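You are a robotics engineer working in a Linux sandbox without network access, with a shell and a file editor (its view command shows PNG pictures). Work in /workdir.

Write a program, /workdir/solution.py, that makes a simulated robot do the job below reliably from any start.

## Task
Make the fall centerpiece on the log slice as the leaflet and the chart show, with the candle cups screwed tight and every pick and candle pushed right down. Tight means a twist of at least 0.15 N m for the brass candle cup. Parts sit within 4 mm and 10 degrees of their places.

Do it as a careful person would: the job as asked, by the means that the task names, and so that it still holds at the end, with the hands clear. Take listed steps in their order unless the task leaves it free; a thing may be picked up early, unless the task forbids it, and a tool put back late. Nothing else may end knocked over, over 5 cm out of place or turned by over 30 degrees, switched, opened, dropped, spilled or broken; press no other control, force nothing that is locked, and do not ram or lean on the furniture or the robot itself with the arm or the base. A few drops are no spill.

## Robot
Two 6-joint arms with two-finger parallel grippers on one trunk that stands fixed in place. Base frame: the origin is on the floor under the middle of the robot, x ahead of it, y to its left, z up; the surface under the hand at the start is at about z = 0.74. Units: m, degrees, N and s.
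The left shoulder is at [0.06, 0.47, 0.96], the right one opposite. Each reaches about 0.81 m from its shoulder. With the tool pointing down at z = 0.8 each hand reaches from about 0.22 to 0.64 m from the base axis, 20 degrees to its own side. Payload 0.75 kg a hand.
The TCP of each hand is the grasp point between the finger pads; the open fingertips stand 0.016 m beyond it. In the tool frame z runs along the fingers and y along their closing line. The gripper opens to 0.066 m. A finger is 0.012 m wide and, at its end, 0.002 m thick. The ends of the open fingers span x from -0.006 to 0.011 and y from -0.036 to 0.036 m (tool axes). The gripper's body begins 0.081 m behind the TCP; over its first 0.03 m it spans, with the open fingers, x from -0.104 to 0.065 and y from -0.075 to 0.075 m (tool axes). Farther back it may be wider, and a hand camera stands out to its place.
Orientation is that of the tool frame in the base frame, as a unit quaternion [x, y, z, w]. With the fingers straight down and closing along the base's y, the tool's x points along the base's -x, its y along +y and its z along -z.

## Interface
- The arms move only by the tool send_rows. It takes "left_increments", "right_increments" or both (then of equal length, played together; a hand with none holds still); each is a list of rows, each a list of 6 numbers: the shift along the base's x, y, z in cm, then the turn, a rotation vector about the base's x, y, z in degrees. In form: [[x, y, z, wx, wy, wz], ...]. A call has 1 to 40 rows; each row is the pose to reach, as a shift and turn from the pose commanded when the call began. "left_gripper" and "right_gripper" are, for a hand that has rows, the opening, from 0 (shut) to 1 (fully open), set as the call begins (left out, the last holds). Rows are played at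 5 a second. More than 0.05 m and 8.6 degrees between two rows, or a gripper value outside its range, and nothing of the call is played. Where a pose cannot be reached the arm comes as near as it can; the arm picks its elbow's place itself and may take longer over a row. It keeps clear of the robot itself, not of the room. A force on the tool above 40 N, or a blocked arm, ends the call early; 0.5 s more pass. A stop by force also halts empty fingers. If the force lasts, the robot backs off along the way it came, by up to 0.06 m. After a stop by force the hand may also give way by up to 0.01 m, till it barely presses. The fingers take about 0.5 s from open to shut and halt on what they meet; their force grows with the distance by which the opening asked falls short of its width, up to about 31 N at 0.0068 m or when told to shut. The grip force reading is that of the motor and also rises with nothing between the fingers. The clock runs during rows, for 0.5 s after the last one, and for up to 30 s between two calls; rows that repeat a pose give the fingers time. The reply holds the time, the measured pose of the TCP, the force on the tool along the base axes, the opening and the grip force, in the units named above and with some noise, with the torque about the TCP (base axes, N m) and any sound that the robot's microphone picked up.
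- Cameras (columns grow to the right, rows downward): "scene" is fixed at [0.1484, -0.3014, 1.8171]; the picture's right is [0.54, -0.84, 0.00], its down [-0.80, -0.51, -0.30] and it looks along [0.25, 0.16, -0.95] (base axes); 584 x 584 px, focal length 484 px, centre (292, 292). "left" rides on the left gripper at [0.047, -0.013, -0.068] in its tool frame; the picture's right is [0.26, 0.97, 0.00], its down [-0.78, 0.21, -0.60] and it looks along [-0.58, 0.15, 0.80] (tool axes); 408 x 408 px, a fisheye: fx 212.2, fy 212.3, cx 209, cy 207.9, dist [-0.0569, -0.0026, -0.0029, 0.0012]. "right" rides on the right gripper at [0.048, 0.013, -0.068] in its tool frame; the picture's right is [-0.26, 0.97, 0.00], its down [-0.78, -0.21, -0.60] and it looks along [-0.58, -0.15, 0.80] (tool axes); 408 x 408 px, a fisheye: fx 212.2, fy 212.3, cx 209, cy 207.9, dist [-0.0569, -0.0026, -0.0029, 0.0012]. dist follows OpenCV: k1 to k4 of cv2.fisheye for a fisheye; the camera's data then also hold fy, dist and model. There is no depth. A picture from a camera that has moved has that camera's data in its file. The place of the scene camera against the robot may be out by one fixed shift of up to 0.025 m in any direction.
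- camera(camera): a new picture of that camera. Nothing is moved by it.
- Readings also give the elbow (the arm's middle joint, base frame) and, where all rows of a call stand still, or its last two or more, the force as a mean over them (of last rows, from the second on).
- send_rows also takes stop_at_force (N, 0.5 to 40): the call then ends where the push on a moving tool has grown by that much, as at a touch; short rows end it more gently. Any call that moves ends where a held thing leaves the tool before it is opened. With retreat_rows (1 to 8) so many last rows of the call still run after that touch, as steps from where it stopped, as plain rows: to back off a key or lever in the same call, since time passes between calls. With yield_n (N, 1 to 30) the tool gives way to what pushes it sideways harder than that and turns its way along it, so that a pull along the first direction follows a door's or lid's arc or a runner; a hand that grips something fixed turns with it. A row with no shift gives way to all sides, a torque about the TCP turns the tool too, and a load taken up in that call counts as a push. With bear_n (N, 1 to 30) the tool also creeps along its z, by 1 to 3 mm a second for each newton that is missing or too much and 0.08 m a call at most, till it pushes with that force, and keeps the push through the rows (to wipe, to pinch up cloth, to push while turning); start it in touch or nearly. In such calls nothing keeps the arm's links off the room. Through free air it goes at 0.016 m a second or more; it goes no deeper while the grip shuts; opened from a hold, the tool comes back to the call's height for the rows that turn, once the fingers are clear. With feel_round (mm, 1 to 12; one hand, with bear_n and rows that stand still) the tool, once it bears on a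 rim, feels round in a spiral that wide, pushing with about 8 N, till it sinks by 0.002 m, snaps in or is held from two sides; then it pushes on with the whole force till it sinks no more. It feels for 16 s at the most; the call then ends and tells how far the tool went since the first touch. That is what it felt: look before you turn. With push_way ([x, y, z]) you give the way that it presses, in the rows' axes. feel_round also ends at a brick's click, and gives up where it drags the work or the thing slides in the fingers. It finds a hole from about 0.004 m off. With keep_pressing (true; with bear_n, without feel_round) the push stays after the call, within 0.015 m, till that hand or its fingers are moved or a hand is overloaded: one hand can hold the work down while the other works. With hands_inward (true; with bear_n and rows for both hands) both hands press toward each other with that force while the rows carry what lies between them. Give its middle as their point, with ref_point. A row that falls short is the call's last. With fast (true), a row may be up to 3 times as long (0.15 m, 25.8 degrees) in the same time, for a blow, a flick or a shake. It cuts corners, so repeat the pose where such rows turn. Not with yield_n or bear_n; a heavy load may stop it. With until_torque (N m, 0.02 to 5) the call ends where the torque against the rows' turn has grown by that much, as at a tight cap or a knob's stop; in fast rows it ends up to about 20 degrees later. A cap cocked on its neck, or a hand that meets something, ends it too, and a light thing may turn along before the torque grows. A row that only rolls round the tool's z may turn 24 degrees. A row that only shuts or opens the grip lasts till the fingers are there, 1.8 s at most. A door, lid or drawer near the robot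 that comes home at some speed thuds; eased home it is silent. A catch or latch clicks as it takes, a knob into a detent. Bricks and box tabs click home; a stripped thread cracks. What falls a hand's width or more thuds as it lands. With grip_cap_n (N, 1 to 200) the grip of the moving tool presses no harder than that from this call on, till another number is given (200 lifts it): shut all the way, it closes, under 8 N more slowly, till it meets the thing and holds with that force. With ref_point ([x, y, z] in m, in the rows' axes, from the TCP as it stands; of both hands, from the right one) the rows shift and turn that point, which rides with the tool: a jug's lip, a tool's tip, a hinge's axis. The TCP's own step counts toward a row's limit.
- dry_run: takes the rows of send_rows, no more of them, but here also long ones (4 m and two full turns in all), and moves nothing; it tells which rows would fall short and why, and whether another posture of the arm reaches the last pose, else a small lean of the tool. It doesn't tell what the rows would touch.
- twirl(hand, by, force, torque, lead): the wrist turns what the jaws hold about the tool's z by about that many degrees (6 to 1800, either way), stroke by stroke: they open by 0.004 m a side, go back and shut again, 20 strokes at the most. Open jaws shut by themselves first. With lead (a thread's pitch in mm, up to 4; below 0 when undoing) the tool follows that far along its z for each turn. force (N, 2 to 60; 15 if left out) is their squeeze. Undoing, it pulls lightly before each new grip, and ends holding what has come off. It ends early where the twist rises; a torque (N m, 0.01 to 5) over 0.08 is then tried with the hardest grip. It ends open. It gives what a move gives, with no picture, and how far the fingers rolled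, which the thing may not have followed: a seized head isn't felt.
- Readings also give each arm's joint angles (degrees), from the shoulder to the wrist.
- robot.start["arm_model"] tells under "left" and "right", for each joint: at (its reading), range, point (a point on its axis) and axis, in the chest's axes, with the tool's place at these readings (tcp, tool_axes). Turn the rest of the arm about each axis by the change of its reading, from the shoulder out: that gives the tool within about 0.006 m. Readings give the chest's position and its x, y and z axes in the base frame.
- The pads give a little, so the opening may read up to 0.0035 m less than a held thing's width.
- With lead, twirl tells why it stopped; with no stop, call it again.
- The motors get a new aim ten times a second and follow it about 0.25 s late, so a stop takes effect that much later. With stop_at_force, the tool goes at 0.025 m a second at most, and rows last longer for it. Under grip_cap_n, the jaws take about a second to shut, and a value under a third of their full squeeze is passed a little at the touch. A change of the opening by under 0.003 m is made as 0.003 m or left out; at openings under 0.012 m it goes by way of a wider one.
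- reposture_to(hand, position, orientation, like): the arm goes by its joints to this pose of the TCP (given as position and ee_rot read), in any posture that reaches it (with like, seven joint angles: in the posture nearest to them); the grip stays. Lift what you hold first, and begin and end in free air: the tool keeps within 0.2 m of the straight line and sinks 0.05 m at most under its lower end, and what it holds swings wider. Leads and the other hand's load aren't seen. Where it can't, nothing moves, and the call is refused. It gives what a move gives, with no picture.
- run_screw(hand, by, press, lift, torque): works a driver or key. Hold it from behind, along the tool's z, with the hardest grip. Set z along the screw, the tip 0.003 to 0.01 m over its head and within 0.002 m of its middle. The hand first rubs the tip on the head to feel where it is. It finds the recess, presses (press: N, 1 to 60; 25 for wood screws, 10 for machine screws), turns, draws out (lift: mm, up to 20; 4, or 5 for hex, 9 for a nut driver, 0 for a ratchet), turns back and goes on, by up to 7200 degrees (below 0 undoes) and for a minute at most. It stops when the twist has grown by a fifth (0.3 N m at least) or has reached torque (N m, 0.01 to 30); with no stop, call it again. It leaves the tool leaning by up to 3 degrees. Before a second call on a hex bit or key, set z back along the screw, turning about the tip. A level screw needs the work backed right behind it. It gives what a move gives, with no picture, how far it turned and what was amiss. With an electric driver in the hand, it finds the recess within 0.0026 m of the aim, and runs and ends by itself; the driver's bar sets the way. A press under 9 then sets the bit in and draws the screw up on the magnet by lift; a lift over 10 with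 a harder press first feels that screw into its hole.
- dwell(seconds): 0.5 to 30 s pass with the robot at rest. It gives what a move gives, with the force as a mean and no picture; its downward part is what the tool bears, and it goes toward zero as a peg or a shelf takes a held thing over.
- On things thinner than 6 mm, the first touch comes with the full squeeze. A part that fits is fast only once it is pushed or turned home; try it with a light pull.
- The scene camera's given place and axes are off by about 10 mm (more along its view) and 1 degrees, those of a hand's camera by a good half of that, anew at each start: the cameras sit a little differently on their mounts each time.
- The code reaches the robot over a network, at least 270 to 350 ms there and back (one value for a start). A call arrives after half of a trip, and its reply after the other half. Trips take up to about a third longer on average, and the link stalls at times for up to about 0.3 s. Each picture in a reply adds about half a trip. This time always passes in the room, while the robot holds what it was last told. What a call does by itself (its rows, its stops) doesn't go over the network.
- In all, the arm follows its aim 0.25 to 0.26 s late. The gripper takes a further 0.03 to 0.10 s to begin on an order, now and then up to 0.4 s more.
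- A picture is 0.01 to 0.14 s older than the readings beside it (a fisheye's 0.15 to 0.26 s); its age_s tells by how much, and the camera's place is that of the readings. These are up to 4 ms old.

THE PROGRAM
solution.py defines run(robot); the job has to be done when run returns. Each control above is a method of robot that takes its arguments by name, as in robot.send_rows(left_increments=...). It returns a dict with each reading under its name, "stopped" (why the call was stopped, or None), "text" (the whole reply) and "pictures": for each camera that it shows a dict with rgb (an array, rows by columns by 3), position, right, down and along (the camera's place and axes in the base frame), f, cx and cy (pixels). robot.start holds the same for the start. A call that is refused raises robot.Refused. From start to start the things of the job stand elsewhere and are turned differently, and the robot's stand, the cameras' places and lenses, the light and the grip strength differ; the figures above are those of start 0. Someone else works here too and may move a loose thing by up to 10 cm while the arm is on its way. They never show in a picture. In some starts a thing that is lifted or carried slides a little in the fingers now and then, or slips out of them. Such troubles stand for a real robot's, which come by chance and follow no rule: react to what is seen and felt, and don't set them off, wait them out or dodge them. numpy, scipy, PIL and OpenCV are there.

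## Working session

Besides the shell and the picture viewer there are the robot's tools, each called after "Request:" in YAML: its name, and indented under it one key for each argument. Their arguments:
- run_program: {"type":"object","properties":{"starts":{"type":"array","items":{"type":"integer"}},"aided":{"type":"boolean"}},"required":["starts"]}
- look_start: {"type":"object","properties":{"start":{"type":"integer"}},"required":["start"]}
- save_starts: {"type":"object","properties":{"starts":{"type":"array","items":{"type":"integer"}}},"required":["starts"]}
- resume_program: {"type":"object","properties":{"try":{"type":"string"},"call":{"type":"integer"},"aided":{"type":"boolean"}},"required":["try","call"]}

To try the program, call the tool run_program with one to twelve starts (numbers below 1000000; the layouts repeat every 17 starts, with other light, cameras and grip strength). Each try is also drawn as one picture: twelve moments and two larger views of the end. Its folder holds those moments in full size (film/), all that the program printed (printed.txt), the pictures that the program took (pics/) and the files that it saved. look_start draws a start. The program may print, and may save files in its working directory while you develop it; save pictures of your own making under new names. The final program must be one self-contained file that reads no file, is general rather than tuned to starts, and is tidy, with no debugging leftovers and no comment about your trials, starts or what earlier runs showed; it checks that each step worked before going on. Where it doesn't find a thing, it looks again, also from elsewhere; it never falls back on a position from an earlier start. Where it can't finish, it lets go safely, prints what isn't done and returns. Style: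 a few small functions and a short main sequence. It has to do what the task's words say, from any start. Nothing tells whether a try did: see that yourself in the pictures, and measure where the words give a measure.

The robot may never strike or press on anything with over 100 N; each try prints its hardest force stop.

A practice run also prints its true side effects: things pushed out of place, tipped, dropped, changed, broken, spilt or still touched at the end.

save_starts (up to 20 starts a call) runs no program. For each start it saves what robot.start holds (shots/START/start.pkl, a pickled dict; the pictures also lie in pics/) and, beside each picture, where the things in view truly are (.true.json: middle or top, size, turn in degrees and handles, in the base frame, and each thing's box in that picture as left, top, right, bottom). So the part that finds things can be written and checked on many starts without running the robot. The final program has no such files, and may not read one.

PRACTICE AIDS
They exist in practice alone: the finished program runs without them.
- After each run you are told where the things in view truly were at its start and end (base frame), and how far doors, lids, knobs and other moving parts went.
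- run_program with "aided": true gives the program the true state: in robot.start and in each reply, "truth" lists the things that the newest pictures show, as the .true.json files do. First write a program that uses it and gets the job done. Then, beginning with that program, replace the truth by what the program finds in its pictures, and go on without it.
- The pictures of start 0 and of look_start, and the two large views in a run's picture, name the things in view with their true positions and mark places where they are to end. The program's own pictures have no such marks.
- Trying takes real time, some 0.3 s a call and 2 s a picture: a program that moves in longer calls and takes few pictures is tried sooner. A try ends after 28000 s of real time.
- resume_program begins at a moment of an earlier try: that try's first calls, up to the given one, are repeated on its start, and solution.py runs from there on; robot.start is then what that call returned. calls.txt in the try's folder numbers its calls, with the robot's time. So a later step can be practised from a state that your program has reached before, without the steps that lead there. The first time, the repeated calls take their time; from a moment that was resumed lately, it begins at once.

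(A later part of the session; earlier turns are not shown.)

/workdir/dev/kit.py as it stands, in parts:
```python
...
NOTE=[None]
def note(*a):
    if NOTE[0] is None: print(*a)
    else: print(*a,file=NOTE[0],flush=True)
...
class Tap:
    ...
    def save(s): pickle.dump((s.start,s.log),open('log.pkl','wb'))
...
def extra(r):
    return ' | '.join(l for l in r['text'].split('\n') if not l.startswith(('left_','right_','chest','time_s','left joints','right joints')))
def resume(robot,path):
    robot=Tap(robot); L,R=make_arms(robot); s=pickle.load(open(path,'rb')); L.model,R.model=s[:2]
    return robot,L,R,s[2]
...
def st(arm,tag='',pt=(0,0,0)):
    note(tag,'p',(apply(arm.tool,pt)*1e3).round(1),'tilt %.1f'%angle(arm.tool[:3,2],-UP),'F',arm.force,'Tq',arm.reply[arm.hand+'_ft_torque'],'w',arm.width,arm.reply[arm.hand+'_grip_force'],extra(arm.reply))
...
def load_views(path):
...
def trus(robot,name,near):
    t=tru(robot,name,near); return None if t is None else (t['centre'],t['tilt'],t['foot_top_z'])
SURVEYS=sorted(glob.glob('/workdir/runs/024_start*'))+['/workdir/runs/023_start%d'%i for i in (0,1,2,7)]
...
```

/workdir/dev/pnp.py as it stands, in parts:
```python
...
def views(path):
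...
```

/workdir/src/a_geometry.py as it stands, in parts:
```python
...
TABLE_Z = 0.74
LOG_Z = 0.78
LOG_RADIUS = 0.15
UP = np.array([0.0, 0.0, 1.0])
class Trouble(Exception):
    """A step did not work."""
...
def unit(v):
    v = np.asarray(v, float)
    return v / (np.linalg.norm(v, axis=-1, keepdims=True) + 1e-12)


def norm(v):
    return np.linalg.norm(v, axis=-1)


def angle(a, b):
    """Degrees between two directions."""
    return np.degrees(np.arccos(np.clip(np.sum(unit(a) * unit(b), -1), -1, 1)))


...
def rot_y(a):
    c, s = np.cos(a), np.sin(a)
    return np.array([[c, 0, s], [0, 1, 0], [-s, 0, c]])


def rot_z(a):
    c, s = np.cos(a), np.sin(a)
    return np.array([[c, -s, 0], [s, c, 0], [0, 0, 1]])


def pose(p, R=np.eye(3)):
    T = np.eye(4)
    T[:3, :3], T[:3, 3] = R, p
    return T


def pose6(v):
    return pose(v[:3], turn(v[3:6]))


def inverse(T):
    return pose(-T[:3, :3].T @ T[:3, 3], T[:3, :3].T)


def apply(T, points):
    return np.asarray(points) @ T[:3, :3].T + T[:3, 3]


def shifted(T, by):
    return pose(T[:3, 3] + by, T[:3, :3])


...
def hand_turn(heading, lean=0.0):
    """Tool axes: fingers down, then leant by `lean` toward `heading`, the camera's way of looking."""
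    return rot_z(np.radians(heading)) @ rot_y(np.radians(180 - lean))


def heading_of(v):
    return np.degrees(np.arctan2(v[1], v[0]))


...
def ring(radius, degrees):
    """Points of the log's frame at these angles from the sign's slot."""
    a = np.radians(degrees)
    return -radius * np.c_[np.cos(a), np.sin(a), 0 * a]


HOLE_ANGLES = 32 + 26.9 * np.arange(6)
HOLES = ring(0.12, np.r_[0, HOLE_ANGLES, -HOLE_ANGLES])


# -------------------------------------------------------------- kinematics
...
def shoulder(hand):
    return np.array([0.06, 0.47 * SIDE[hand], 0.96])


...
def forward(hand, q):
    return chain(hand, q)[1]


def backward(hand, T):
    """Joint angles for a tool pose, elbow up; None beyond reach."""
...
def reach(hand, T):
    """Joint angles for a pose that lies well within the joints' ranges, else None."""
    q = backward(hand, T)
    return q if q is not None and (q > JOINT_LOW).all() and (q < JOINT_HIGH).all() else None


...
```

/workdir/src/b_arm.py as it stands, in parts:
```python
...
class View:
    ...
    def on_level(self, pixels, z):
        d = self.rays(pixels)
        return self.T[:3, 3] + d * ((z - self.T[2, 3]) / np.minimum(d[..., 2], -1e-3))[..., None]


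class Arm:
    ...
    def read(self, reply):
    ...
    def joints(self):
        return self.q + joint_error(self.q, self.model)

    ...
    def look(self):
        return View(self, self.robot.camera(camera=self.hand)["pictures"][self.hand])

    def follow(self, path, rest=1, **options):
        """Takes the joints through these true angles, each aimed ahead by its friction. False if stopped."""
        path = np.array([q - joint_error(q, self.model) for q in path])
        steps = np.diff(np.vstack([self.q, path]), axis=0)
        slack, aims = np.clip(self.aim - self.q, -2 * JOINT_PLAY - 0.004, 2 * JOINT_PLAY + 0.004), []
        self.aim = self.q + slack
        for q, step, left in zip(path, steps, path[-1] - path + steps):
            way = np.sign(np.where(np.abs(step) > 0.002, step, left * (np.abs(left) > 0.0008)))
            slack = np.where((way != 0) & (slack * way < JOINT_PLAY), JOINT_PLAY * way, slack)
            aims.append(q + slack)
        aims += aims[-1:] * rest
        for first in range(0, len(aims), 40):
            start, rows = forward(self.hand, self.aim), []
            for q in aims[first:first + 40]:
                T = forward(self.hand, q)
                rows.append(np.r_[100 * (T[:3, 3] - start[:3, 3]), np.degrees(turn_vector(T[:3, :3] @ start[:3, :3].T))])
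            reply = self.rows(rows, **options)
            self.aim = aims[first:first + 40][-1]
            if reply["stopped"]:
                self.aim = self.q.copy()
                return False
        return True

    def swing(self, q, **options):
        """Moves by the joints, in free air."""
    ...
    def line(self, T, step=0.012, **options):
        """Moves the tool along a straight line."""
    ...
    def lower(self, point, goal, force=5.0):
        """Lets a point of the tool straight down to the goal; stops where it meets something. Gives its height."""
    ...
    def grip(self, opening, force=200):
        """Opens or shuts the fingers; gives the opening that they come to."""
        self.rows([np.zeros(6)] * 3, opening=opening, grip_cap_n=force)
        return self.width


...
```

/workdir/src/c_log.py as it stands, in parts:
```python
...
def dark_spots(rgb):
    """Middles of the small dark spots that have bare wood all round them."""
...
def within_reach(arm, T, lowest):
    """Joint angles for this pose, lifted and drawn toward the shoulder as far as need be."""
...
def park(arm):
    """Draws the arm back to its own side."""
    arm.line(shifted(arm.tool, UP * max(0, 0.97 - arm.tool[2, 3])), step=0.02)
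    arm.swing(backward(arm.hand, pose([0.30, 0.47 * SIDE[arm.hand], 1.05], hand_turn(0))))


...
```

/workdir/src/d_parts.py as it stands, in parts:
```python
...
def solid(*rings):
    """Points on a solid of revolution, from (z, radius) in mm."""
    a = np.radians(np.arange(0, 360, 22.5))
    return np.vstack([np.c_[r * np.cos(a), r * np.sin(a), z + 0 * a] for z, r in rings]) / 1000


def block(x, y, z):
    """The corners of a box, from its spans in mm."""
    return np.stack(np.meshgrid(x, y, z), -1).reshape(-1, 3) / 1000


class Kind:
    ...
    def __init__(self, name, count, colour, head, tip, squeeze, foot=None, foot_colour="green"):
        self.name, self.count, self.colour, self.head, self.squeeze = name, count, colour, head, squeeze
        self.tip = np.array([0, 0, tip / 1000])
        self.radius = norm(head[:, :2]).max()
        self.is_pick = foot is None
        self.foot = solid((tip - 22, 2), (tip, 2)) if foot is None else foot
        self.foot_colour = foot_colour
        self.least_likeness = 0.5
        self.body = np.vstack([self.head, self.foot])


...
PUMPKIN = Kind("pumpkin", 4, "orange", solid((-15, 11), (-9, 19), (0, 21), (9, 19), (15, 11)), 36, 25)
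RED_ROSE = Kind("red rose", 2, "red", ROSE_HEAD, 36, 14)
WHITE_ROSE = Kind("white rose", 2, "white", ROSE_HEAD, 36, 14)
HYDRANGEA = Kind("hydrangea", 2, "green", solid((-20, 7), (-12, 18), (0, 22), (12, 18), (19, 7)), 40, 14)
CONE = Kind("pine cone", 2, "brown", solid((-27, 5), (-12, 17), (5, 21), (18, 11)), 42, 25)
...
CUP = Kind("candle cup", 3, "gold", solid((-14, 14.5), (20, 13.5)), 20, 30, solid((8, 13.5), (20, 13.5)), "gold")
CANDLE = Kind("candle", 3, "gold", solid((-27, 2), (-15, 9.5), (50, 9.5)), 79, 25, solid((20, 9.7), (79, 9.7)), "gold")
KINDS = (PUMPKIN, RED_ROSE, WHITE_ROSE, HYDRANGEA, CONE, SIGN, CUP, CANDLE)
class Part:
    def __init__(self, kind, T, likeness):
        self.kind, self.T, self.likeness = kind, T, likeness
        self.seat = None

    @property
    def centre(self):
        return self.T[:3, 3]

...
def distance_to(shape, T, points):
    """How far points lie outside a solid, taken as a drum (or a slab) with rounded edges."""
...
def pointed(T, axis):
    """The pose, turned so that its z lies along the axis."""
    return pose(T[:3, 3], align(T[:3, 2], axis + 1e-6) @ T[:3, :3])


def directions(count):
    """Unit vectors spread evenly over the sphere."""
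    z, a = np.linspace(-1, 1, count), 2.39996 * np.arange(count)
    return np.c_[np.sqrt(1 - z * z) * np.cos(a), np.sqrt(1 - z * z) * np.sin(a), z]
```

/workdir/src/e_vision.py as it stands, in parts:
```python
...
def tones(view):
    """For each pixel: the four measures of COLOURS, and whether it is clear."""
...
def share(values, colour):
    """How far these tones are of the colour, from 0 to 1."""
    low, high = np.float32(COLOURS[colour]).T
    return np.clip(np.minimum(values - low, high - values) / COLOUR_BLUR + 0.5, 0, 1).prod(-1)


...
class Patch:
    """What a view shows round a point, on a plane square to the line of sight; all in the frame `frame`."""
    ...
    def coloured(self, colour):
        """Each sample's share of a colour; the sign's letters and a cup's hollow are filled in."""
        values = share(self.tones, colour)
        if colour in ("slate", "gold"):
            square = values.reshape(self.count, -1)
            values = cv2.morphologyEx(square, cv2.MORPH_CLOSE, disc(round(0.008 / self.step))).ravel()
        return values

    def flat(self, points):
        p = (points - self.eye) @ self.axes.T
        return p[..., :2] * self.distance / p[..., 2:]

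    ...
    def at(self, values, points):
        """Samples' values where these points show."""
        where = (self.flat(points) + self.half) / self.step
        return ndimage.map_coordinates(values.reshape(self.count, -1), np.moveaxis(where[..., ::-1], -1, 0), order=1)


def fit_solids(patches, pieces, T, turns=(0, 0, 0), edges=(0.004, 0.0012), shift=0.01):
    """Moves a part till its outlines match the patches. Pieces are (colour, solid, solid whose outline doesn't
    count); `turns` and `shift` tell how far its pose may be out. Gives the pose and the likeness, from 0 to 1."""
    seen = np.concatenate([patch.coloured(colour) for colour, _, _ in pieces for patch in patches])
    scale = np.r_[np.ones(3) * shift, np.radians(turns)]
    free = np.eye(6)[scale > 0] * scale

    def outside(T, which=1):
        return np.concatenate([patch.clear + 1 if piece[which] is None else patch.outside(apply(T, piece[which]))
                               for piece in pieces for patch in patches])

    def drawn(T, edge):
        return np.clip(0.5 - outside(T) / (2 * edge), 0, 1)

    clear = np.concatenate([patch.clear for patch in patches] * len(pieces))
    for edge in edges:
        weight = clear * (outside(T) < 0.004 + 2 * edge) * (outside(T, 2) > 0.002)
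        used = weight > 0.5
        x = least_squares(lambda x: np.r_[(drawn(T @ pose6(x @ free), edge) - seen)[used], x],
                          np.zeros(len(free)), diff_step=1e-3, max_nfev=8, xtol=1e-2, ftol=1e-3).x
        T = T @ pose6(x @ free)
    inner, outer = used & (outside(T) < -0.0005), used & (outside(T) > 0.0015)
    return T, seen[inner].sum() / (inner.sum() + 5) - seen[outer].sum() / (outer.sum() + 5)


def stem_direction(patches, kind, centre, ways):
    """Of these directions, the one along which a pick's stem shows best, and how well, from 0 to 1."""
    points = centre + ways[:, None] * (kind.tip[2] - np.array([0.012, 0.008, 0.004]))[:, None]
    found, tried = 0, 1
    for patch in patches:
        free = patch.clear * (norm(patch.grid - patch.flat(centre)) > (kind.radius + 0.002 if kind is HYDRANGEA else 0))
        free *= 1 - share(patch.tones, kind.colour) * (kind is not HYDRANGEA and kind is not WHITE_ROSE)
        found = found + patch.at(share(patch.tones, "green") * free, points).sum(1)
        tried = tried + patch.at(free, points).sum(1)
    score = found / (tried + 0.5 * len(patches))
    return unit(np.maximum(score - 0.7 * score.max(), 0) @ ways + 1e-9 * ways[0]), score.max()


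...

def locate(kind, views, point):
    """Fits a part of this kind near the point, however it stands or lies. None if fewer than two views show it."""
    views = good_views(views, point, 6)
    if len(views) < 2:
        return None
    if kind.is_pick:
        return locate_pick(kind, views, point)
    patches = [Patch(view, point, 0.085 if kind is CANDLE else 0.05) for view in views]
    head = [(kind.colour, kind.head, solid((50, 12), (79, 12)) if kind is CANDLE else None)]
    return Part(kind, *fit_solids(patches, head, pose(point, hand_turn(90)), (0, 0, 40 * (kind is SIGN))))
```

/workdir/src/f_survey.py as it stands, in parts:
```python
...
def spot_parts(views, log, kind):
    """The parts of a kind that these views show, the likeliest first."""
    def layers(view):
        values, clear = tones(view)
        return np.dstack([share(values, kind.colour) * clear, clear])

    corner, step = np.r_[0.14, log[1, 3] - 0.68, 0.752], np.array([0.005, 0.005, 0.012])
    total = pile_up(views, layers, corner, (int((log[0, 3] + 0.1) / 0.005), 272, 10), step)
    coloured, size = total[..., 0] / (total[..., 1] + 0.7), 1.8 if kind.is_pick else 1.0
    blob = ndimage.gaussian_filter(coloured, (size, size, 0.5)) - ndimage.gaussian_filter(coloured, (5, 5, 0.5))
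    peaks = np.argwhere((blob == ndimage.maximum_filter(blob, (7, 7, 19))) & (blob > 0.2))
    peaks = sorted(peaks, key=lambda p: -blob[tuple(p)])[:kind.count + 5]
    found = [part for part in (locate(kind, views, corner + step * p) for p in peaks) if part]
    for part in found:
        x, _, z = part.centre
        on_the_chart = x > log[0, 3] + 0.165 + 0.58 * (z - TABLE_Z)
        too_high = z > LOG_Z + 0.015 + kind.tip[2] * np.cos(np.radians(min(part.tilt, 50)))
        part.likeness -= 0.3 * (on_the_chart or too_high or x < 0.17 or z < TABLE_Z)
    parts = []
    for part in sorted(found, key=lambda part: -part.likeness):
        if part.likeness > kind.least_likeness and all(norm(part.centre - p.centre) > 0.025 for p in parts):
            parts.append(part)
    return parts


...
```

```bash
cd /workdir; python3 - <<'E'
s=open('src/e_vision.py').read()
s=s.replace('''    return Part(kind, *fit_solids(patches, head, pose(point, hand_turn(90)), (0, 0, 40 * (kind is SIGN))))
''','''    part = Part(kind, *fit_solids(patches, head, pose(point, hand_turn(90)), (0, 0, 40 * (kind is SIGN))))
    if kind is SIGN:
        front, back = (lettering(patches, part.T, side) for side in (1, -1))
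        part.T = part.T @ pose([0, 0, 0], rot_z(np.pi * (back > front + 0.1)))
        part.likeness -= 0.3 * (max(front, back) < 0.15)
    return part
''')
s=s.replace('''def locate(kind''','''def lettering(patches, T, side):
    """How much chalk shows on one face of the sign."""
    face = apply(T, block(np.linspace(-14, 14, 9), 3 * side, np.linspace(-6, 12, 7)))
    facing = [patch for patch in patches if side * unit(patch.eye - T[:3, 3]) @ T[:3, 1] > 0.25]
    return np.mean([1 - patch.at(share(patch.tones, "slate"), face) for patch in facing]) if facing else 0


def locate(kind''')
open('src/e_vision.py','w').write(s)
s=open('src/f_survey.py').read()
s=s.replace('''        part.likeness -= 0.3 * (on_the_chart or too_high or x < 0.17 or z < TABLE_Z)''','''        too_low = min(z, apply(part.T, kind.tip)[2] + 0.015) < TABLE_Z
        part.likeness -= 0.45 * (on_the_chart or too_high or too_low or x < 0.17)''')
s=s.replace("part.likeness > kind.least_likeness","part.likeness > 0.5")
open('src/f_survey.py','w').write(s)
s=open('src/d_parts.py').read()
s=s.replace('''        self.least_likeness = 0.5\n''','')
open('src/d_parts.py','w').write(s)
E
cat > src/g_plan.py <<'E'
# ---------------------------------------------------- the table, and planning

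class Seat:
    """Where a part belongs: its mouth in the log's frame, and how deep the part's tip goes in."""

    def __init__(self, kind, mouth, depth):
        self.kind, self.mouth, self.depth = kind, np.array(mouth), depth
        self.part = None


class Scene:
    """What is known of the table: the log, the parts, their seats, and whatever else is in the way."""

    def __init__(self, log, parts, relief):
        self.log, self.parts = log, parts
        chart = (SIGN,) + 2 * (WHITE_ROSE, PUMPKIN, CONE, RED_ROSE, PUMPKIN, HYDRANGEA)
        self.seats = [Seat(kind, hole, 0.02) for kind, hole in zip(chart, HOLES)]
        self.seats += [Seat(CUP, stud + 0.007 * UP, 0.0035) for stud in STUDS]
        self.seats += [Seat(CANDLE, stud + 0.0335 * UP, 0.0225) for stud in STUDS]
        self.back = max([log[0, 3] + 0.18] + [part.centre[0] + 0.05 for part in parts])
        self.corner, self.step, heights = relief
        cells = self.corner[:2] + self.step * np.moveaxis(np.indices(heights.shape), 0, -1)
        heights = np.where(norm(cells - log[:2, 3]) < 0.185, TABLE_Z, ndimage.grey_erosion(heights, 3))
        for part in parts:
            in_rack = part.tilt < 10 and apply(part.T, part.kind.tip)[2] > TABLE_Z + 0.009
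            near = norm(cells - part.centre[:2]) < (0.055 if in_rack else 0.04)
            heights[near] = np.minimum(heights[near], RACK_Z if in_rack else TABLE_Z)
        free = TABLE_Z + self.step * np.arange(40) > (heights - 1.0 * (heights < TABLE_Z + 0.008))[..., None]
        self.room = np.float32(self.step * (ndimage.distance_transform_edt(free) - ndimage.distance_transform_edt(~free)))

    def seated(self, seat, spin=90):
        """The pose of a part in its seat."""
        return self.log @ pose(seat.mouth + (seat.kind.tip[2] - seat.depth) * UP, hand_turn(spin))

    def clearance(self, points, skip=None):
        """How far each set of points (the last axis but one) stays from everything."""
        x, z = points[..., 0], points[..., 2]
        cell = np.clip(np.rint((points - self.corner) / self.step).astype(int), 0, np.array(self.room.shape) - 1)
        gaps = [z - TABLE_Z + 0.005, self.room[cell[..., 0], cell[..., 1], cell[..., 2]] + 0.002,
                np.maximum(z - LOG_Z + 0.005, norm(points[..., :2] - self.log[:2, 3]) - LOG_RADIUS),
                np.maximum(self.back + 0.47 * (z - TABLE_Z) - x, z - 1.0)]
        gap = np.min(gaps, 0)
        for part in self.parts:
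            near = norm(points - part.centre) < 0.1
            if part is not skip and near.any():
                for shape in (part.kind.head, part.kind.foot):
                    gap[near] = np.minimum(gap[near], distance_to(shape, part.T, points[near]))
        return gap.min(-1)


@lru_cache
def hand_points(opening):
    """Points on the hand, in the tool's frame, at an opening in mm."""
    cuts = ((14, 7, 2), (8, 9, 4), (0, 10, 10), (-10, 14, 15), (-20, 18, 20), (-32, 22, 25), (-45, 27, 28), (-62, 28, 28))
    fingers = [block((-x, 0, x), side * (opening / 2 + np.array([0, t])), z) for z, x, t in cuts for side in (-1, 1)]
    rail = block((-22, 0, 22), np.linspace(-78, 78, 10), (-100, -78))
    cameras = block((30, 48, 65), np.linspace(-32, 32, 5), (-100, -85, -70))
    mount = block(np.linspace(-115, -40, 5), (-30, -10, 10, 30), (-140, -98))
    wrist = solid(*[(z, 40) for z in (-125, -160, -200)])[::2]
    return np.vstack(fingers + [rail, cameras, mount, wrist])


def span(kind, hold):
    """How wide a part is between the fingers."""
    return np.ptp(apply(hold, kind.head)[:, 1])


def wide_open(kind, hold, spare):
    return min(span(kind, hold) + spare, 0.066)


def pose_costs(scene, arm, poses, openings, rise, skip=None):
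    """How awkward it is to let the hand straight down by `rise` to each pose; infinite beyond reach."""
    costs = np.full(len(poses), np.inf)
    for i, T in enumerate(poses):
        q = reach(arm.hand, T)
        if q is not None and reach(arm.hand, shifted(T, rise * UP)) is not None:
            strain = np.maximum(0, [40, 32, -100] - np.degrees([q[2], q[4], -abs(q[3])])) @ [0.1, 0.3, 0.1]
            costs[i] = strain + 0.1 * angle(T[:3, 2], -UP)
    fit = np.flatnonzero(np.isfinite(costs))
    if len(fit):
        points = np.array([apply(poses[i], hand_points(round(1000 * openings[i]))) for i in fit])
        gap = 1000 * scene.clearance(points, skip)
        costs[fit] += np.maximum(0, 9 - gap) + 4 * np.maximum(0, 2 - gap)
    return costs


def grasps(scene, arm, part):
    """Ways to grip a part where it is, the best first: (cost, the tool's pose)."""
    kind = part.kind
    first = heading_of(part.T[:3, 0] if part.tilt < 8 else part.axis)
    poses = [pose(part.centre + 0.003 * UP * kind.is_pick, hand_turn(first + heading, lean))
             for heading in range(0, 360, 90 if kind is SIGN else 15) for lean in LEANS]
    holds = [inverse(T) @ part.T for T in poses]
    costs = pose_costs(scene, arm, poses, [wide_open(kind, hold, 0.018) for hold in holds], 0.04)
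    costs += [(20 if kind.is_pick else 600) * hold[1, 2] ** 2 for hold in holds]
    costs += [sum(10 * (angle(T[:3, 0], bad[:3, 0]) < 25) for bad in part.bad_grasps) for T in poses]
    return [(costs[i], poses[i]) for i in np.argsort(costs) if costs[i] < HOPELESS]


def placing(scene, arm, part, hold, seat):
    """The best way to seat a part that is held so: (cost, the tool's pose)."""
    spins = [90] if part.kind is SIGN else range(0, 360, 10)
    poses = [scene.seated(seat, spin) @ inverse(hold) for spin in spins]
    openings = [wide_open(part.kind, hold, 0.008)] * len(poses)
    costs = pose_costs(scene, arm, poses, openings, seat.depth + 0.02, part)
    return costs.min(), poses[costs.argmin()]


def upright_holds(kind):
    return [inverse(pose([0, 0, -0.003 * kind.is_pick], rot_z(spin) @ rot_y(-np.radians(lean))))
            for lean in LEANS for spin in ((0, np.pi) if kind is SIGN else (0,))]


def best_hold(scene, arm, part, seat):
    """The hold from which a part is best seated: (cost, hold)."""
    return min(((placing(scene, arm, part, hold, seat)[0], hold) for hold in upright_holds(part.kind)),
               key=lambda option: option[0])


def plan_move(scene, arm, part, seat):
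    """The best grasp for taking a part to a seat with one arm, regripped on the way if need be: (cost, pose)."""
    options = grasps(scene, arm, part)
    if not options:
        return np.inf, None
    least = best_hold(scene, arm, part, seat)[0]
    best, known = (options[0][0] + least + REGRIP + HOPELESS * (part.kind in (CUP, CANDLE)), options[0][1]), {}
    for cost, T in options:
        if cost + least >= best[0]:
            break
        hold = inverse(T) @ part.T
        key = tuple(np.rint(20 * hold[:3, 1:3] if part.kind is SIGN else 20 * hold[:3, 2]).ravel())
        if key not in known:
            known[key] = placing(scene, arm, part, hold, seat)[0]
        if cost + known[key] < best[0]:
            best = (cost + known[key], T)
    return best


def halts(scene, seat):
    """Free places on the log where one hand can leave a part for the other."""
    if seat.kind is CUP:
        return [Seat(CUP, point, 0.0) for point in ring(0.09, [-90, -45, 0, 45, 90])]
    alike = [s for s in scene.seats if s.kind is seat.kind or s.kind.is_pick and seat.kind.is_pick]
    return [Seat(seat.kind, s.mouth, s.depth) for s in alike if s is not seat
            and all(norm(part.centre - scene.seated(s)[:3, 3]) > 0.03 for part in scene.parts if part.kind is not CUP)]


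def plan(scene, arms, part, seat):
    """Which arm takes a part next, by what grasp and where to: to its seat, or to a halt on the way."""
    options = [plan_move(scene, arm, part, seat) + (arm, seat) for arm in arms]
    near, far = sorted(arms, key=lambda arm: norm(part.centre - shoulder(arm.hand)))
    if min(option[0] for option in options) > HALT:
        def remoteness(halt):
            return max(norm(scene.seated(halt)[:3, 3] - shoulder(arm.hand)) for arm in arms)

        for halt in sorted(halts(scene, seat), key=remoteness)[:3]:
            cost, grasp = plan_move(scene, near, part, halt)
            now, part.T = part.T, scene.seated(halt)
            onward = min(plan_move(scene, arm, part, seat)[0] for arm in (far, near))
            part.T = now
            options.append((cost + HALT + onward, grasp, near, halt))
    cost, grasp, arm, goal = min(options, key=lambda option: option[0])
    if cost > 2 * HOPELESS:
        raise Trouble("no way to take the %s to its place" % part.kind.name)
    note("plan", part.kind.name, arm.hand, "halt" * (goal is not seat), np.round([o[0] for o in options], 1))
    return arm, grasp, goal
E
python3 - <<'E'
s=open('/workdir/src/a_geometry.py').read()
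s=s.replace("LOG_Z = 0.78\n","RACK_Z = 0.776\nLOG_Z = 0.78\n").replace("HOLES = ring(0.12, np.r_[0, HOLE_ANGLES, -HOLE_ANGLES])\n","HOLES = ring(0.12, np.r_[0, HOLE_ANGLES, -HOLE_ANGLES])\nSTUDS = ring(0.042, [60, 180, -60])\n")
open('/workdir/src/a_geometry.py','w').write(s)
s=open('/workdir/src/g_plan.py').read()
s=s.replace("class Seat:","LEANS = (-35, -25, -15, -7, 0, 7, 14, 21, 27, 32, 37, 42, 50, 60)\nREGRIP, HALT, HOPELESS = 12, 12, 60  # costs, on a scale where a millimetre too near to something counts 1\n\n\nclass Seat:",1)
open('/workdir/src/g_plan.py','w').write(s)
s=open('/workdir/src/d_parts.py').read()
s=s.replace("        self.seat = None\n","        self.seat, self.bad_grasps = None, []\n")
open('/workdir/src/d_parts.py','w').write(s)
E
python3 /tmp/t5.py 0 1 2 3 4 5 6 7 8 9 | sed 's/.*sign/sign/'
cat > /tmp/t6.py <<'E'
import sys,types; sys.path.insert(0,'/workdir/dev')
from kit import *
import kit; kit.NOTE[0]=open('/dev/null','w')
K={k.name:k for k in KINDS}
arms=[types.SimpleNamespace(hand=h) for h in ('right','left')]
for run in [SURVEYS[int(a)] for a in sys.argv[1:]]:
    log=pickle.load(open(run+'/state.pkl','rb'))[2]; ps,r=pickle.load(open(run+'/parts.pkl','rb')); t=time.time()
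    sc=Scene(log,[Part(K[n],T,l) for n,T,l in ps],r); out=[]
    for kind in (CUP,SIGN,PUMPKIN,RED_ROSE,WHITE_ROSE,HYDRANGEA,CONE,CANDLE):
        seats=sorted([s for s in sc.seats if s.kind is kind],key=lambda s:s.mouth[1]); parts=sorted([p for p in sc.parts if p.kind is kind],key=lambda p:p.centre[1])
        for seat,part in sorted(zip(seats,parts),key=lambda sp:(-round(sp[0].mouth[0],3),sp[0].mouth[1])):
            o=kind.name[:3]+':'
            for n in range(3):
                try: arm,g,goal=plan(sc,arms,part,seat)
                except Trouble: o+='FAIL'; break
                hold=inverse(g)@part.T; gc=[c for c,T in grasps(sc,arm,part) if np.allclose(T,g)][0]; pc,T=placing(sc,arm,part,hold,goal); bc,bh=best_hold(sc,arm,part,goal); rg=pc>bc+REGRIP
                if rg: pc,T=placing(sc,arm,part,bh,goal)
                o+='%s%d(%d)%s%d(%d)'%(arm.hand[0].upper(),round(angle(g[:3,2],-UP)),gc,'~' if rg else '-',round(angle(T[:3,2],-UP)),pc)
                part.T=sc.seated(goal)
                if goal is seat: break
            out.append(o)
    print(run[-7:],'%.0fs'%(time.time()-t),' '.join(out))
E
python3 /tmp/t6.py 0 1 3 5 6
```

```text
sign 74 | cand 83,81,80,!54@143,363,29 | cand 96,92,90
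sign 70 | cand 82,79,76,!58@133,380,26,!57@136,234,23 | cand 94,92,90
sign 63 | cand 82,80,76 | cand 94,92,90
sign 81 | cand 80,77,75,!59@168,370,22,!58@168,225,20 | cand 96,96,94
sign 69 | cand 84,82,80,!64@115,389,26,!58@116,245,26 | cand 96,94,92
sign 81 | cand 86,80,80,!60@132,363,23,!57@132,218,22,!50@131,-295,32 | cand 93,93,91
sign 61 | cand 85,80,73 | cand 92,91,90
sign 87 | cand 85,81,80,!59@142,360,21,!51@133,-301,34 | cand 94,93,90
sign 75 | cand 87,83,80,!58@132,210,24 | cand 95,93,91
sign 80 | cand 84,83,78 | cand 95,94,92
start10 8s can:R7(2)-7(0) can:R0(0)-0(0) can:L21(2)-21(2) sig:L25(3)-25(2) pum:R7(0)-7(0) pum:L32(3)-32(4) pum:R0(2)-0(0) pum:L14(4)-14(1) red:R0(6)~0(0) red:L14(1)-14(2) whi:R0(0)-0(0) whi:L0(0)-0(0) hyd:R21(2)-21(2) hyd:L7(0)-7(0)R32(5)-32(18) pin:R0(13)~0(0) pin:L7(0)-7(0) can:L42(4)-42(4) can:R0(0)-0(0) can:L21(2)-21(2)
start13 9s can:R0(0)-0(0) can:R7(0)-7(0) can:R0(0)-0(0) sig:L15(3)~37(3) pum:R0(0)-0(0) pum:R32(6)-32(3) pum:R0(0)-0(0) pum:L14(1)-14(1) red:R7(1)~0(0) red:L32(5)-45(6) whi:R0(0)-0(0) whi:R14(1)-14(1) hyd:R0(0)-0(0) hyd:L21(2)-21(2)R0(0)-0(0) pin:R0(0)-0(0) pin:L21(2)-21(2) can:R50(5)-50(5) can:R0(0)-0(0) can:L42(4)-42(4)
_start4 8s can:R0(0)-0(0) can:R0(0)-0(0) can:R21(2)-21(2) sig:L35(8)-35(3) pum:R0(2)-0(0) pum:L25(11)~42(4) pum:R0(0)-0(0) pum:L7(2)-7(0) red:R14(8)~0(0) red:L27(4)-45(6) whi:R0(0)-0(0) whi:L14(1)-14(1) hyd:R7(0)-7(0) hyd:L14(1)-14(1)R14(1)-14(2) pin:R0(0)-0(0) pin:L14(1)-14(1) can:L60(6)-60(6) can:R0(0)-0(0) can:L32(3)-32(3)
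_start9 8s can:R21(2)-21(2) can:R0(1)-0(0) can:L7(0)-7(0) sig:L7(0)-7(0) pum:R14(1)-14(1) pum:L25(2)-25(3) pum:R0(0)-0(0) pum:L0(0)-0(0) red:R7(6)~0(0) red:L0(0)~7(1) whi:R0(0)-0(0) whi:L0(0)-0(0) hyd:R27(2)-27(4) hyd:L42(4)-42(13) pin:R0(0)-0(0) pin:L0(0)-0(0) can:L32(3)-32(3) can:R7(0)-7(0) can:L14(1)-14(1)
_start0 8s can:R7(1)-7(0) can:R15(1)-15(1) can:R15(1)-15(1) sig:L7(0)-7(1) pum:R0(0)-0(0) pum:L21(2)-21(2) pum:R0(1)-0(0) pum:L0(0)-0(0) red:R0(0)-0(0) red:L21(5)~7(0) whi:R0(0)-0(0) whi:L0(0)-0(0) hyd:R0(0)-0(0) hyd:L37(5)-37(4) pin:R0(0)-0(0) pin:L0(0)-0(0) can:L32(3)-32(3) can:R0(0)-0(0) can:L14(1)-14(1)
```

```bash
cd /workdir; cat > /tmp/t7.py <<'E'
exec(open('/tmp/t6.py').read().split('for run in')[0])
run=SURVEYS[3]; log=pickle.load(open(run+'/state.pkl','rb'))[2]; ps,r=pickle.load(open(run+'/parts.pkl','rb'))
sc=Scene(log,[Part(K[n],T,l) for n,T,l in ps],r); p=[p for p in sc.parts if p.kind is SIGN][0]
print(p.T[:3]); print([(q.centre) for q in sc.parts if q.kind is CANDLE])
for c,T in grasps(sc,arms[1],p)[:8]:
    P=hand_points(round(1000*wide_open(SIGN,inverse(T)@p.T,0.018))); g=sc.clearance(apply(T,P)[:,None])
    print(round(c,1),T[:3,2],T[:3,1],g.min().round(4),P[g.argmin()])
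E
python3 /tmp/t7.py
```

```text
[[ 0.0437 -0.999   0.      0.6244]
 [-0.999  -0.0437  0.      0.1624]
 [-0.     -0.     -1.      0.8007]]
[array([ 0.6151, -0.4243,  0.8367]), array([0.6214, 0.093 , 0.8332]), array([0.6217, 0.2368, 0.8322])]
7.5 [ 0.4222  0.0185 -0.9063] [ 0.0437 -0.999   0.    ] 0.004 [ 0.    -0.033  0.   ]
8.1 [ 0.358   0.0157 -0.9336] [-0.0437  0.999   0.    ] 0.003 [ 0.    -0.058 -0.032]
8.2 [ 0.0251 -0.573  -0.8192] [-0.999  -0.0437  0.    ] 0.0047 [-0.022  -0.0087 -0.078 ]
8.5 [ 0.4536  0.0199 -0.891 ] [-0.0437  0.999   0.    ] 0.0032 [-0.027 -0.061 -0.045]
19.4 [ 0.5294  0.0232 -0.848 ] [-0.0437  0.999   0.    ] 0.0002 [-0.027 -0.061 -0.045]
25.2 [ 0.573   0.0251 -0.8192] [ 0.0437 -0.999   0.    ] -0.0009 [ 0.027  0.061 -0.045]
26.9 [ 0.6012  0.0263 -0.7986] [-0.0437  0.999   0.    ] -0.0012 [-0.027 -0.061 -0.045]
36.6 [ 0.6685  0.0293 -0.7431] [-0.0437  0.999   0.    ] -0.0031 [ 0.048  0.    -0.07 ]
```

```bash
cd /workdir; python3 - <<'E'
s=open('src/g_plan.py').read()
a=s.index('@lru_cache\ndef hand_points'); b=s.index('def upright_holds')
s=s[:a]+'''def finger_points(opening):
    cuts = ((14, 7, 2), (8, 9, 4), (0, 10, 10), (-10, 14, 15), (-20, 18, 20), (-32, 22, 25), (-45, 27, 28), (-62, 28, 28))
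    return np.vstack([block((-x, 0, x), side * (opening / 2 + np.array([0, t])), z) for z, x, t in cuts for side in (-1, 1)])


@lru_cache(maxsize=None)
def hand_points(*openings):
    """Points on the hand, in the tool's frame, with the fingers at these openings in mm."""
    rail = block((-22, 0, 22), np.linspace(-78, 78, 10), (-100, -78))
    cameras = block((30, 48, 65), np.linspace(-32, 32, 5), (-100, -85, -70))
    mount = block(np.linspace(-115, -40, 5), (-30, -10, 10, 30), (-140, -98))
    wrist = solid(*[(z, 40) for z in (-125, -160, -200)])[::2]
    return np.vstack([finger_points(opening) for opening in openings] + [rail, cameras, mount, wrist])


def opening_for(kind, hold, spare=0):
    """The opening, in mm, that a part held so takes up, and some to spare."""
    return min(round(1000 * np.ptp(apply(hold, kind.head)[:, 1])) + spare, 66)


def awkwardness(arm, T, rise):
    """The cost of a posture from which the hand has to rise; infinite beyond reach."""
    q = reach(arm.hand, T)
    if q is None or reach(arm.hand, shifted(T, rise * UP)) is None:
        return np.inf
    lean = angle(T[:3, 2], -UP)
    strain = np.maximum(0, [40, 32, -100] - np.degrees([q[2], q[4], -abs(q[3])])) @ [0.1, 0.3, 0.1]
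    return strain + 0.1 * lean + 0.01 * max(0, lean - 25) ** 2


def crowding(gap):
    """The cost of coming this near to something."""
    return np.maximum(0, 9 - 1000 * gap) + 4 * np.maximum(0, 2 - 1000 * gap)


def pose_costs(scene, arm, part, poses, holds, spare, rise):
    """The cost of each pose for a hand that holds the part so, or opens round it."""
    costs = np.array([awkwardness(arm, T, rise) for T in poses])
    fit = np.flatnonzero(np.isfinite(costs))
    if len(fit):
        points = [apply(poses[i], hand_points(*(opening_for(part.kind, holds[i], s) for s in (spare, 0)))) for i in fit]
        costs[fit] += crowding(scene.clearance(np.array(points), part))
    return costs


def gap_round(kind, hold, opening):
    """How near the hand comes to a part as it slides over it."""
    points = np.vstack([hand_points(opening) - back * hold[:3, 2] for back in (0, 0.01)])
    return min(distance_to(shape, hold, points).min() for shape in (kind.head, kind.foot))


def grasps(scene, arm, part):
    """Ways to grip a part where it is, the best first: (cost, the tool's pose)."""
    kind = part.kind
    first = heading_of(part.T[:3, 0] if part.tilt < 8 else part.axis)
    poses = [pose(part.centre + 0.003 * UP * kind.is_pick, hand_turn(first + heading, lean))
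             for heading in range(0, 360, 90 if kind is SIGN else 15) for lean in LEANS]
    holds = [inverse(T) @ part.T for T in poses]
    costs = pose_costs(scene, arm, part, poses, holds, 18, 0.04)
    for i in np.flatnonzero(costs < HOPELESS):
        costs[i] += (20 if kind.is_pick else 600) * holds[i][1, 2] ** 2
        costs[i] += crowding(gap_round(kind, holds[i], opening_for(kind, holds[i], 18)) + 0.004)
        costs[i] += 10 * sum(angle(poses[i][:3, 0], bad[:3, 0]) < 25 for bad in part.bad_grasps)
    return [(costs[i], poses[i]) for i in np.argsort(costs) if costs[i] < HOPELESS]


def placing(scene, arm, part, hold, seat):
    """The best way to seat a part that is held so: (cost, the tool's pose)."""
    poses = [scene.seated(seat, spin) @ inverse(hold) for spin in ([90] if part.kind is SIGN else range(0, 360, 10))]
    costs = pose_costs(scene, arm, part, poses, [hold] * len(poses), 8, seat.depth + 0.02)
    return costs.min(), poses[costs.argmin()]


'''+s[b:]
s=s.replace('''    def clearance(self''','''    def move_log(self, log):
        for part in self.parts:
            if part.seat:
                part.T = log @ inverse(self.log) @ part.T
        self.log = log

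    def clearance(self''')
s=s.replace("        self.part = None\n","")
open('src/g_plan.py','w').write(s)
s=open('src/d_parts.py').read()
s=s.replace("solid((-27, 2), (-15, 9.5), (50, 9.5))","solid((-29, 1.5), (-15, 9.5), (50, 9.5))")
open('src/d_parts.py','w').write(s)

s=open('src/e_vision.py').read()
a=s.index('def fit_solids'); b=s.index('def stem_direction')
s=s[:a]+'''def fit_solids(patches, pieces, T, turns=(0, 0, 0), edges=(0.004, 0.0012), shift=0.01, slack=0):
    """Moves a part till its outlines match the patches. Pieces are (colour, solid, solid whose outline doesn't
    count); `turns` and `shift` tell how far its pose may be out, `slack` how far all pictures may be out sideways.
    Gives the pose and the likeness, from 0 to 1."""
    seen = np.concatenate([patch.coloured(colour) for colour, _, _ in pieces for patch in patches])
    clear = np.concatenate([patch.clear for patch in patches] * len(pieces)) > 0.5
    scale = np.r_[np.ones(3) * shift, np.radians(turns), slack]
    free = np.eye(7)[scale > 0] * scale

    def outside(x, which=1):
        x = x @ free
        return np.concatenate([np.ones(len(patch.grid)) if piece[which] is None else
                               patch.outside(apply(T @ pose6(x), piece[which]) + x[6] * patch.axes[0])
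                               for piece in pieces for patch in patches])

    x = np.zeros(len(free))
    for edge in edges:
        used = clear & (outside(x) < 0.004 + 2 * edge) & (outside(x, 2) > 0.002)
        x = least_squares(lambda x: np.r_[(np.clip(0.5 - outside(x - 10) / (2 * edge), 0, 1) - seen)[used], x - 10],
                          x + 10, diff_step=1e-3, max_nfev=8, xtol=1e-3, ftol=1e-3).x - 10
    inner, outer = used & (outside(x) < -0.0005), used & (outside(x) > 0.0015)
    if slack: note("   slack %.1f mm" % (1000 * (x @ free)[6]))
    return T @ pose6(x @ free), seen[inner].sum() / (inner.sum() + 5) - seen[outer].sum() / (outer.sum() + 5)


'''+s[b:]
s=s.replace("outside(x - 10) / (2 * edge), 0, 1) - seen)[used], x - 10],\n                          x + 10, diff_step=1e-3, max_nfev=8, xtol=1e-3, ftol=1e-3).x - 10","outside(x) / (2 * edge), 0, 1) - seen)[used], x],\n                          x, max_nfev=8, xtol=1e-2, ftol=1e-3, x_scale=1.0).x")
open('src/e_vision.py','w').write(s)

s=open('src/b_arm.py').read()
s=s.replace('''            if reply["stopped"]:
                self.aim''','''            if "out of reach" in reply["text"]: note("OUT OF REACH", extra(reply))
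            if reply["stopped"] or "out of reach" in reply["text"]:
                self.aim''')
open('src/b_arm.py','w').write(s)
E
cat > src/h_handle.py <<'E'
# ------------------------------------------------- taking and holding parts

STATION = np.array([0.33, 0.0, 1.04])


def travel(scene, arm, T, load=(), **options):
    """Goes up, over and down to a pose; `load`: points of what the hand holds, in the tool's frame."""
    cloud = np.vstack([hand_points(round(1000 * arm.width)), np.reshape(load, (-1, 3))])
    top = height = max(apply(part.T, part.kind.head)[:, 2].max() for part in scene.parts) + 0.02

    def raised(T):
        return within_reach(arm, T, T[2, 3] + height - apply(T, cloud)[:, 2].min())

    for _ in range(4):
        start, end = raised(arm.tool), raised(T)
        if start is None or end is None:
            raise Trouble("the way is out of reach")
        dip = top - min(apply(forward(arm.hand, q), cloud)[:, 2].min() for q in np.linspace(start, end, 12))
        if dip < 0.005:
            break
        height += dip
    moved = np.abs(start - arm.joints).max() < 0.01 or arm.line(forward(arm.hand, start), step=0.02)
    if not (moved and arm.swing(end, **options) and arm.line(T, step=0.015, rest=3)):
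        raise Trouble("the arm was stopped on its way")


def still_there(part, view):
    """Checks a part's place against one more picture, and takes over a small change."""
    kind = part.kind
    hidden = solid((50, 12), (79, 12)) if kind is CANDLE else None
    T, likeness = fit_solids([Patch(view, part.centre, 0.07 if kind is CANDLE else 0.045)],
                             [(kind.colour, kind.head, hidden)], part.T)
    sight = unit(T[:3, 3] - view.T[:3, 3])
    change = T[:3, 3] - part.centre
    change -= sight * change[2] / sight[2]
    note("  there: likeness %.2f change" % likeness, (1000 * change).round(1))
    if likeness < 0.45 or norm(change) > 0.008:
        return False
    part.T = shifted(part.T, change)
    return True


def take(scene, arm, part, grasp):
    """Grips a part and lifts it out; gives its pose in the tool's frame."""
    kind, hold = part.kind, inverse(grasp) @ part.T
    above = forward(arm.hand, within_reach(arm, grasp, grasp[2, 3] + 0.075))
    travel(scene, arm, above, opening=opening_for(kind, hold, 18) / 1000)
    if not still_there(part, arm.look()):
        raise Trouble("the %s is not where it was" % kind.name)
    grasp = part.T @ inverse(hold)
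    arm.line(shifted(grasp, 0.04 * UP))
    if not arm.line(shifted(grasp, 0.008 * UP), step=0.006, stop_at_force=12) or \
            arm.lower(np.zeros(3), grasp[:3, 3], force=8) > grasp[2, 3] + 0.004:
        part.bad_grasps.append(grasp)
        raise Trouble("the fingers met something beside the %s" % kind.name)
    hold = inverse(arm.tool) @ part.T
    st(arm, "  at part")
    arm.grip(0, kind.squeeze)
    st(arm, "  gripped")
    arm.line(shifted(arm.tool, 0.035 * UP), step=0.005)
    st(arm, "  lifted")
    if not holding(arm, kind):
        part.bad_grasps.append(grasp)
        raise Trouble("the %s was not caught" % kind.name)
    part.seat = None
    return hold


def holding(arm, kind):
    return arm.width > (0.002 if kind is SIGN else 0.008)


def facing(arm, point, lean=55):
    """The pose at a point from which a hand points at the other one."""
    return pose(point, hand_turn(-90 * SIDE[arm.hand], lean))


def measure(scene, arm, kind, hold):
    """Shows a held part to the other hand's camera from all round; gives its pose in the tool's frame."""
    foot = apply(hold, kind.tip - [0, 0, 0.01])
    places = []
    for roll in np.radians([-140, -70, 0, 70, 140]):
        R = facing(arm, STATION)[:3, :3]
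        R = R @ rot_z(roll - backward(arm.hand, facing(arm, STATION))[5])
        places.append(pose(STATION - R @ foot, R))
    places = places[::-1] if arm.joints[5] > 0 else places
    travel(scene, arm, places[0], apply(hold, kind.body))
    watcher = arm.other
    watcher.swing(backward(watcher.hand, facing(watcher, STATION) @ pose([-0.02, 0, -0.075])), opening=0.066, grip_cap_n=200)
    patches = []
    for T in places:
        arm.swing(backward(arm.hand, T), rest=3)
        patches.append(Patch(watcher.look(), foot, 0.055 if kind is CANDLE else 0.036, arm.tool, 72))
    keep(patches, kind, hold)
    if not holding(arm, kind):
        raise Trouble("the %s slipped out of the fingers" % kind.name)
    return fit_hold(patches, kind, hold)


def fit_hold(patches, kind, hold):
    hidden, turns = None, (5, 5, 0)
    if kind.is_pick:
        ways = directions(3000)
        way, _ = stem_direction(patches, kind, hold[:3, 3], ways[angle(ways, hold[:3, 2]) < 60])
        hold, turns = pointed(hold, way), (15, 15, 0)
        hidden = np.vstack([1.1 * kind.head, solid((1000 * kind.tip[2] - 19, 9))])
    if kind is CANDLE:
        hidden = solid((0, 13), (25, 13))
    shape = kind.body if kind is CUP else kind.foot
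    hold, likeness = fit_solids(patches, [(kind.foot_colour, shape, hidden)], hold, turns, (0.003, 0.0015, 0.0008),
                                shift=0.005, slack=0.002)
    note("  hold: likeness %.2f centre" % likeness, (1000 * hold[:3, 3]).round(1), "tip", (1000 * apply(hold, kind.tip)).round(1), "axis", hold[:3, 2].round(3))
    if likeness < 0.4:
        raise Trouble("the %s could not be made out in the hand" % kind.name)
    return hold
E
cat > src/i_insert.py <<'E'
# ------------------------------------------------------------- seating parts

POKES = np.vstack([np.zeros(3), ring(0.002, [0, 180, 60, 240, 120, 300])])


def sight_holes(scene, view, point):
    """Corrects the log's pose by the holes in a picture, chiefly by those near a point."""
    spots = apply(inverse(scene.log), view.on_level(dark_spots(view.rgb), LOG_Z))
    gaps = cdist(HOLES, spots) if len(spots) else np.ones((len(HOLES), 1))
    seen = gaps.min(1) < 0.01
    if not seen.any():
        return False
    holes, spots = HOLES[seen], spots[gaps.argmin(1)[seen]]
    trust = 1 / (0.0003 + 0.01 * norm(holes - point))[:, None]
    x = least_squares(lambda x: np.r_[(trust * (holes @ rot_z(x[2]).T + np.r_[x[:2], 0] - spots)).ravel(), x * [100, 100, 30]],
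                      np.zeros(3), loss="soft_l1").x
    note("  holes", np.flatnonzero(seen), (1000 * x).round(1))
    scene.move_log(scene.log @ pose(np.r_[x[:2], 0], rot_z(x[2])))
    return True


def sight_seat(scene, arm, part, hold, seat):
    view = arm.look()
    if seat.kind is not CANDLE:
        return sight_holes(scene, view, seat.mouth)
    cup = scene.log @ pose(seat.mouth * [1, 1, 0] + CUP.tip[2] * UP, hand_turn(0))
    candle = apply(inverse(cup) @ arm.tool @ hold, 1.1 * CANDLE.body)
    T, likeness = fit_solids([Patch(view, cup[:3, 3], 0.035, count=64)], [("gold", CUP.head, candle)], cup,
                             shift=(0.005, 0.005, 0), edges=(0.003, 0.001))
    note("  cup", likeness, 1000 * (T - cup)[:3, 3])
    if likeness > 0.4:
        scene.move_log(shifted(scene.log, T[:3, 3] - cup[:3, 3]))
    return likeness > 0.4


def enter(arm, tip, mouth, depth):
    """Lets the tip down into a mouth, feeling round for it if it misses."""
    for offset in POKES:
        low = arm.lower(tip, mouth + offset - depth * UP)
        st(arm, "  poke %s" % (1000 * (apply(arm.tool, tip) - mouth)).round(1))
        if low < mouth[2] - depth + 0.002:
            return True
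        arm.line(shifted(arm.tool, (mouth[2] + 0.007 - low) * UP), step=0.004)
    return False


def seat_part(scene, arm, part, hold, seat):
    """Puts a held part into its seat and pushes it down; the fingers stay shut."""
    kind, tip = part.kind, apply(hold, part.kind.tip)
    in_log = inverse(scene.log) @ placing(scene, arm, part, hold, seat)[1]
    T = scene.log @ in_log
    above = shifted(T, (seat.depth + 0.04) * UP - 0.022 * unit(T[:3, 0] * [1, 1, 0]) * (hold[0, 2] < 0.3))
    travel(scene, arm, forward(arm.hand, within_reach(arm, above, 0)), apply(hold, kind.body))
    if not sight_seat(scene, arm, part, hold, seat):
        raise Trouble("the place for the %s is not to be seen" % kind.name)
    T, mouth = scene.log @ in_log, apply(scene.log, seat.mouth)
    arm.line(shifted(T, (seat.depth + 0.02) * UP))
    arm.line(shifted(T, (seat.depth + 0.01) * UP), step=0.005)
    if not enter(arm, tip, mouth, min(seat.depth, 0.007)):
        raise Trouble("the %s did not find its hole" % kind.name)
    bottom = np.r_[apply(arm.tool, tip)[:2], mouth[2] - seat.depth - 0.004]
    low = arm.lower(tip, bottom, force=9)
    st(arm, "  pushed %s" % (1000 * (apply(arm.tool, tip) - mouth)).round(1))
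    if low > mouth[2] - seat.depth + 0.003:
        raise Trouble("the %s did not go right down" % kind.name)
    part.T, part.seat = scene.seated(seat), seat


def let_go(arm, kind, hold):
    arm.grip(opening_for(kind, hold, 8) / 1000)
    arm.line(shifted(arm.tool, 0.04 * UP), step=0.006)
E
cat >> dev/kit.py <<'E'
KEPT=[]
def keep(patches,kind,hold):
    KEPT.append(1); pickle.dump(([p.__dict__ for p in patches],kind.name,hold),open('patch%02d.pkl'%len(KEPT),'wb'))
def load_patches(path):
    ps,n,hold=pickle.load(open(path,'rb')); out=[]
    for d in ps: p=Patch.__new__(Patch); p.__dict__.update(d); out.append(p)
    return out,{k.name:k for k in KINDS}[n],hold
def patch_image(p,shapes=(),n=200):
    t=p.tones.reshape(p.count,p.count,4); c=np.dstack([1-t[...,0]-t[...,1],t[...,1],t[...,0]])*3*t[...,2:3]*130
    c=c*(0.6+0.4*p.clear.reshape(p.count,p.count,1)); im=cv2.resize(c.clip(0,255).astype(np.uint8),(n,n),interpolation=cv2.INTER_CUBIC)
    for P in shapes:
        uv=((p.flat(P)+p.half)/p.step+0.5)*n/p.count-0.5; cv2.polylines(im,[(cv2.convexHull(np.float32(uv))*16).astype(np.int32)],True,(255,0,255),1,cv2.LINE_AA,4)
    return im
def resume_scene(robot,run):
    robot,L,R,log=resume(robot,run+'/state.pkl'); vs=load_views(run+'/views.pkl')
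    for a in (L,R): a.white=[v for v in vs if v.arm.hand==a.hand][0].arm.white
    K={k.name:k for k in KINDS}; ps,r=pickle.load(open(run+'/parts.pkl','rb'))
    return robot,L,R,Scene(log,[Part(K[n],T,l) for n,T,l in ps],r)
E
python3 /tmp/t5.py 2 3; python3 /tmp/t6.py 3
cat > solution.py <<'E'
import sys,re,traceback; sys.path.insert(0,'/workdir/dev')
from kit import *
def run(robot):
    robot,L,R,sc=resume_scene(robot,'/workdir/runs/024_start15')
    try:
        for kind,n in ((SIGN,0),(PUMPKIN,0),(WHITE_ROSE,0),(HYDRANGEA,0),(CONE,1),(CUP,0)):
            seat=sorted([s for s in sc.seats if s.kind is kind],key=lambda s:s.mouth[1])[n]; part=sorted([p for p in sc.parts if p.kind is kind],key=lambda p:p.centre[1])[n]
            arm,g,goal=plan(sc,[R,L],part,seat)
            hold=take(sc,arm,part,g); note('  pre',(1e3*hold[:3,3]).round(1),hold[:3,2].round(3))
            hold=measure(sc,arm,kind,hold); park(arm.other)
            seat_part(sc,arm,part,hold,goal); let_go(arm,kind,hold); arm.look(); note('  TRUE',trus(robot,kind.name.split()[-1],part.centre),part.centre); park(arm); note('CALL',robot.n)
    except Exception: note(traceback.format_exc())
    finally: robot.save()
E
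```

```text
start15 7s [0. 3. 0.] pump 98,98,93,92 t83/97 | red  95 t77/64,86 t82/67 | whit 86,75 | hydr 97,97 | pine 92,86 | sign 63 | cand 82,81,76 | cand 94,93,90
_start4 7s [-2. -2.  0.] pump 98,97 t72/62,93,92 | red  95 t78/64,88 t72/64 | whit 87,78 | hydr 97,97 | pine 94,91 | sign 81 | cand 80,77,75,!59@168,370,22,!57@168,225,19 | cand 96,96,94
_start4 14s can:R0(0)-0(0) can:R0(0)-0(0) can:R21(2)-21(2) sig:L21(5)~25(2) pum:R0(2)-0(0) pum:L25(11)~42(7) pum:R0(0)-0(0) pum:L7(2)-7(0) red:R0(16)~0(0) red:L37(7)-35(7) whi:R0(0)-0(0) whi:L14(1)-14(1) hyd:R7(0)-7(0) hyd:L14(1)-14(1)R15(1)-15(1) pin:R0(0)-0(0) pin:L14(1)-14(1) can:L32(3)-32(3)R0(0)-0(0) can:R0(0)-0(0) can:L32(3)-32(3)
```

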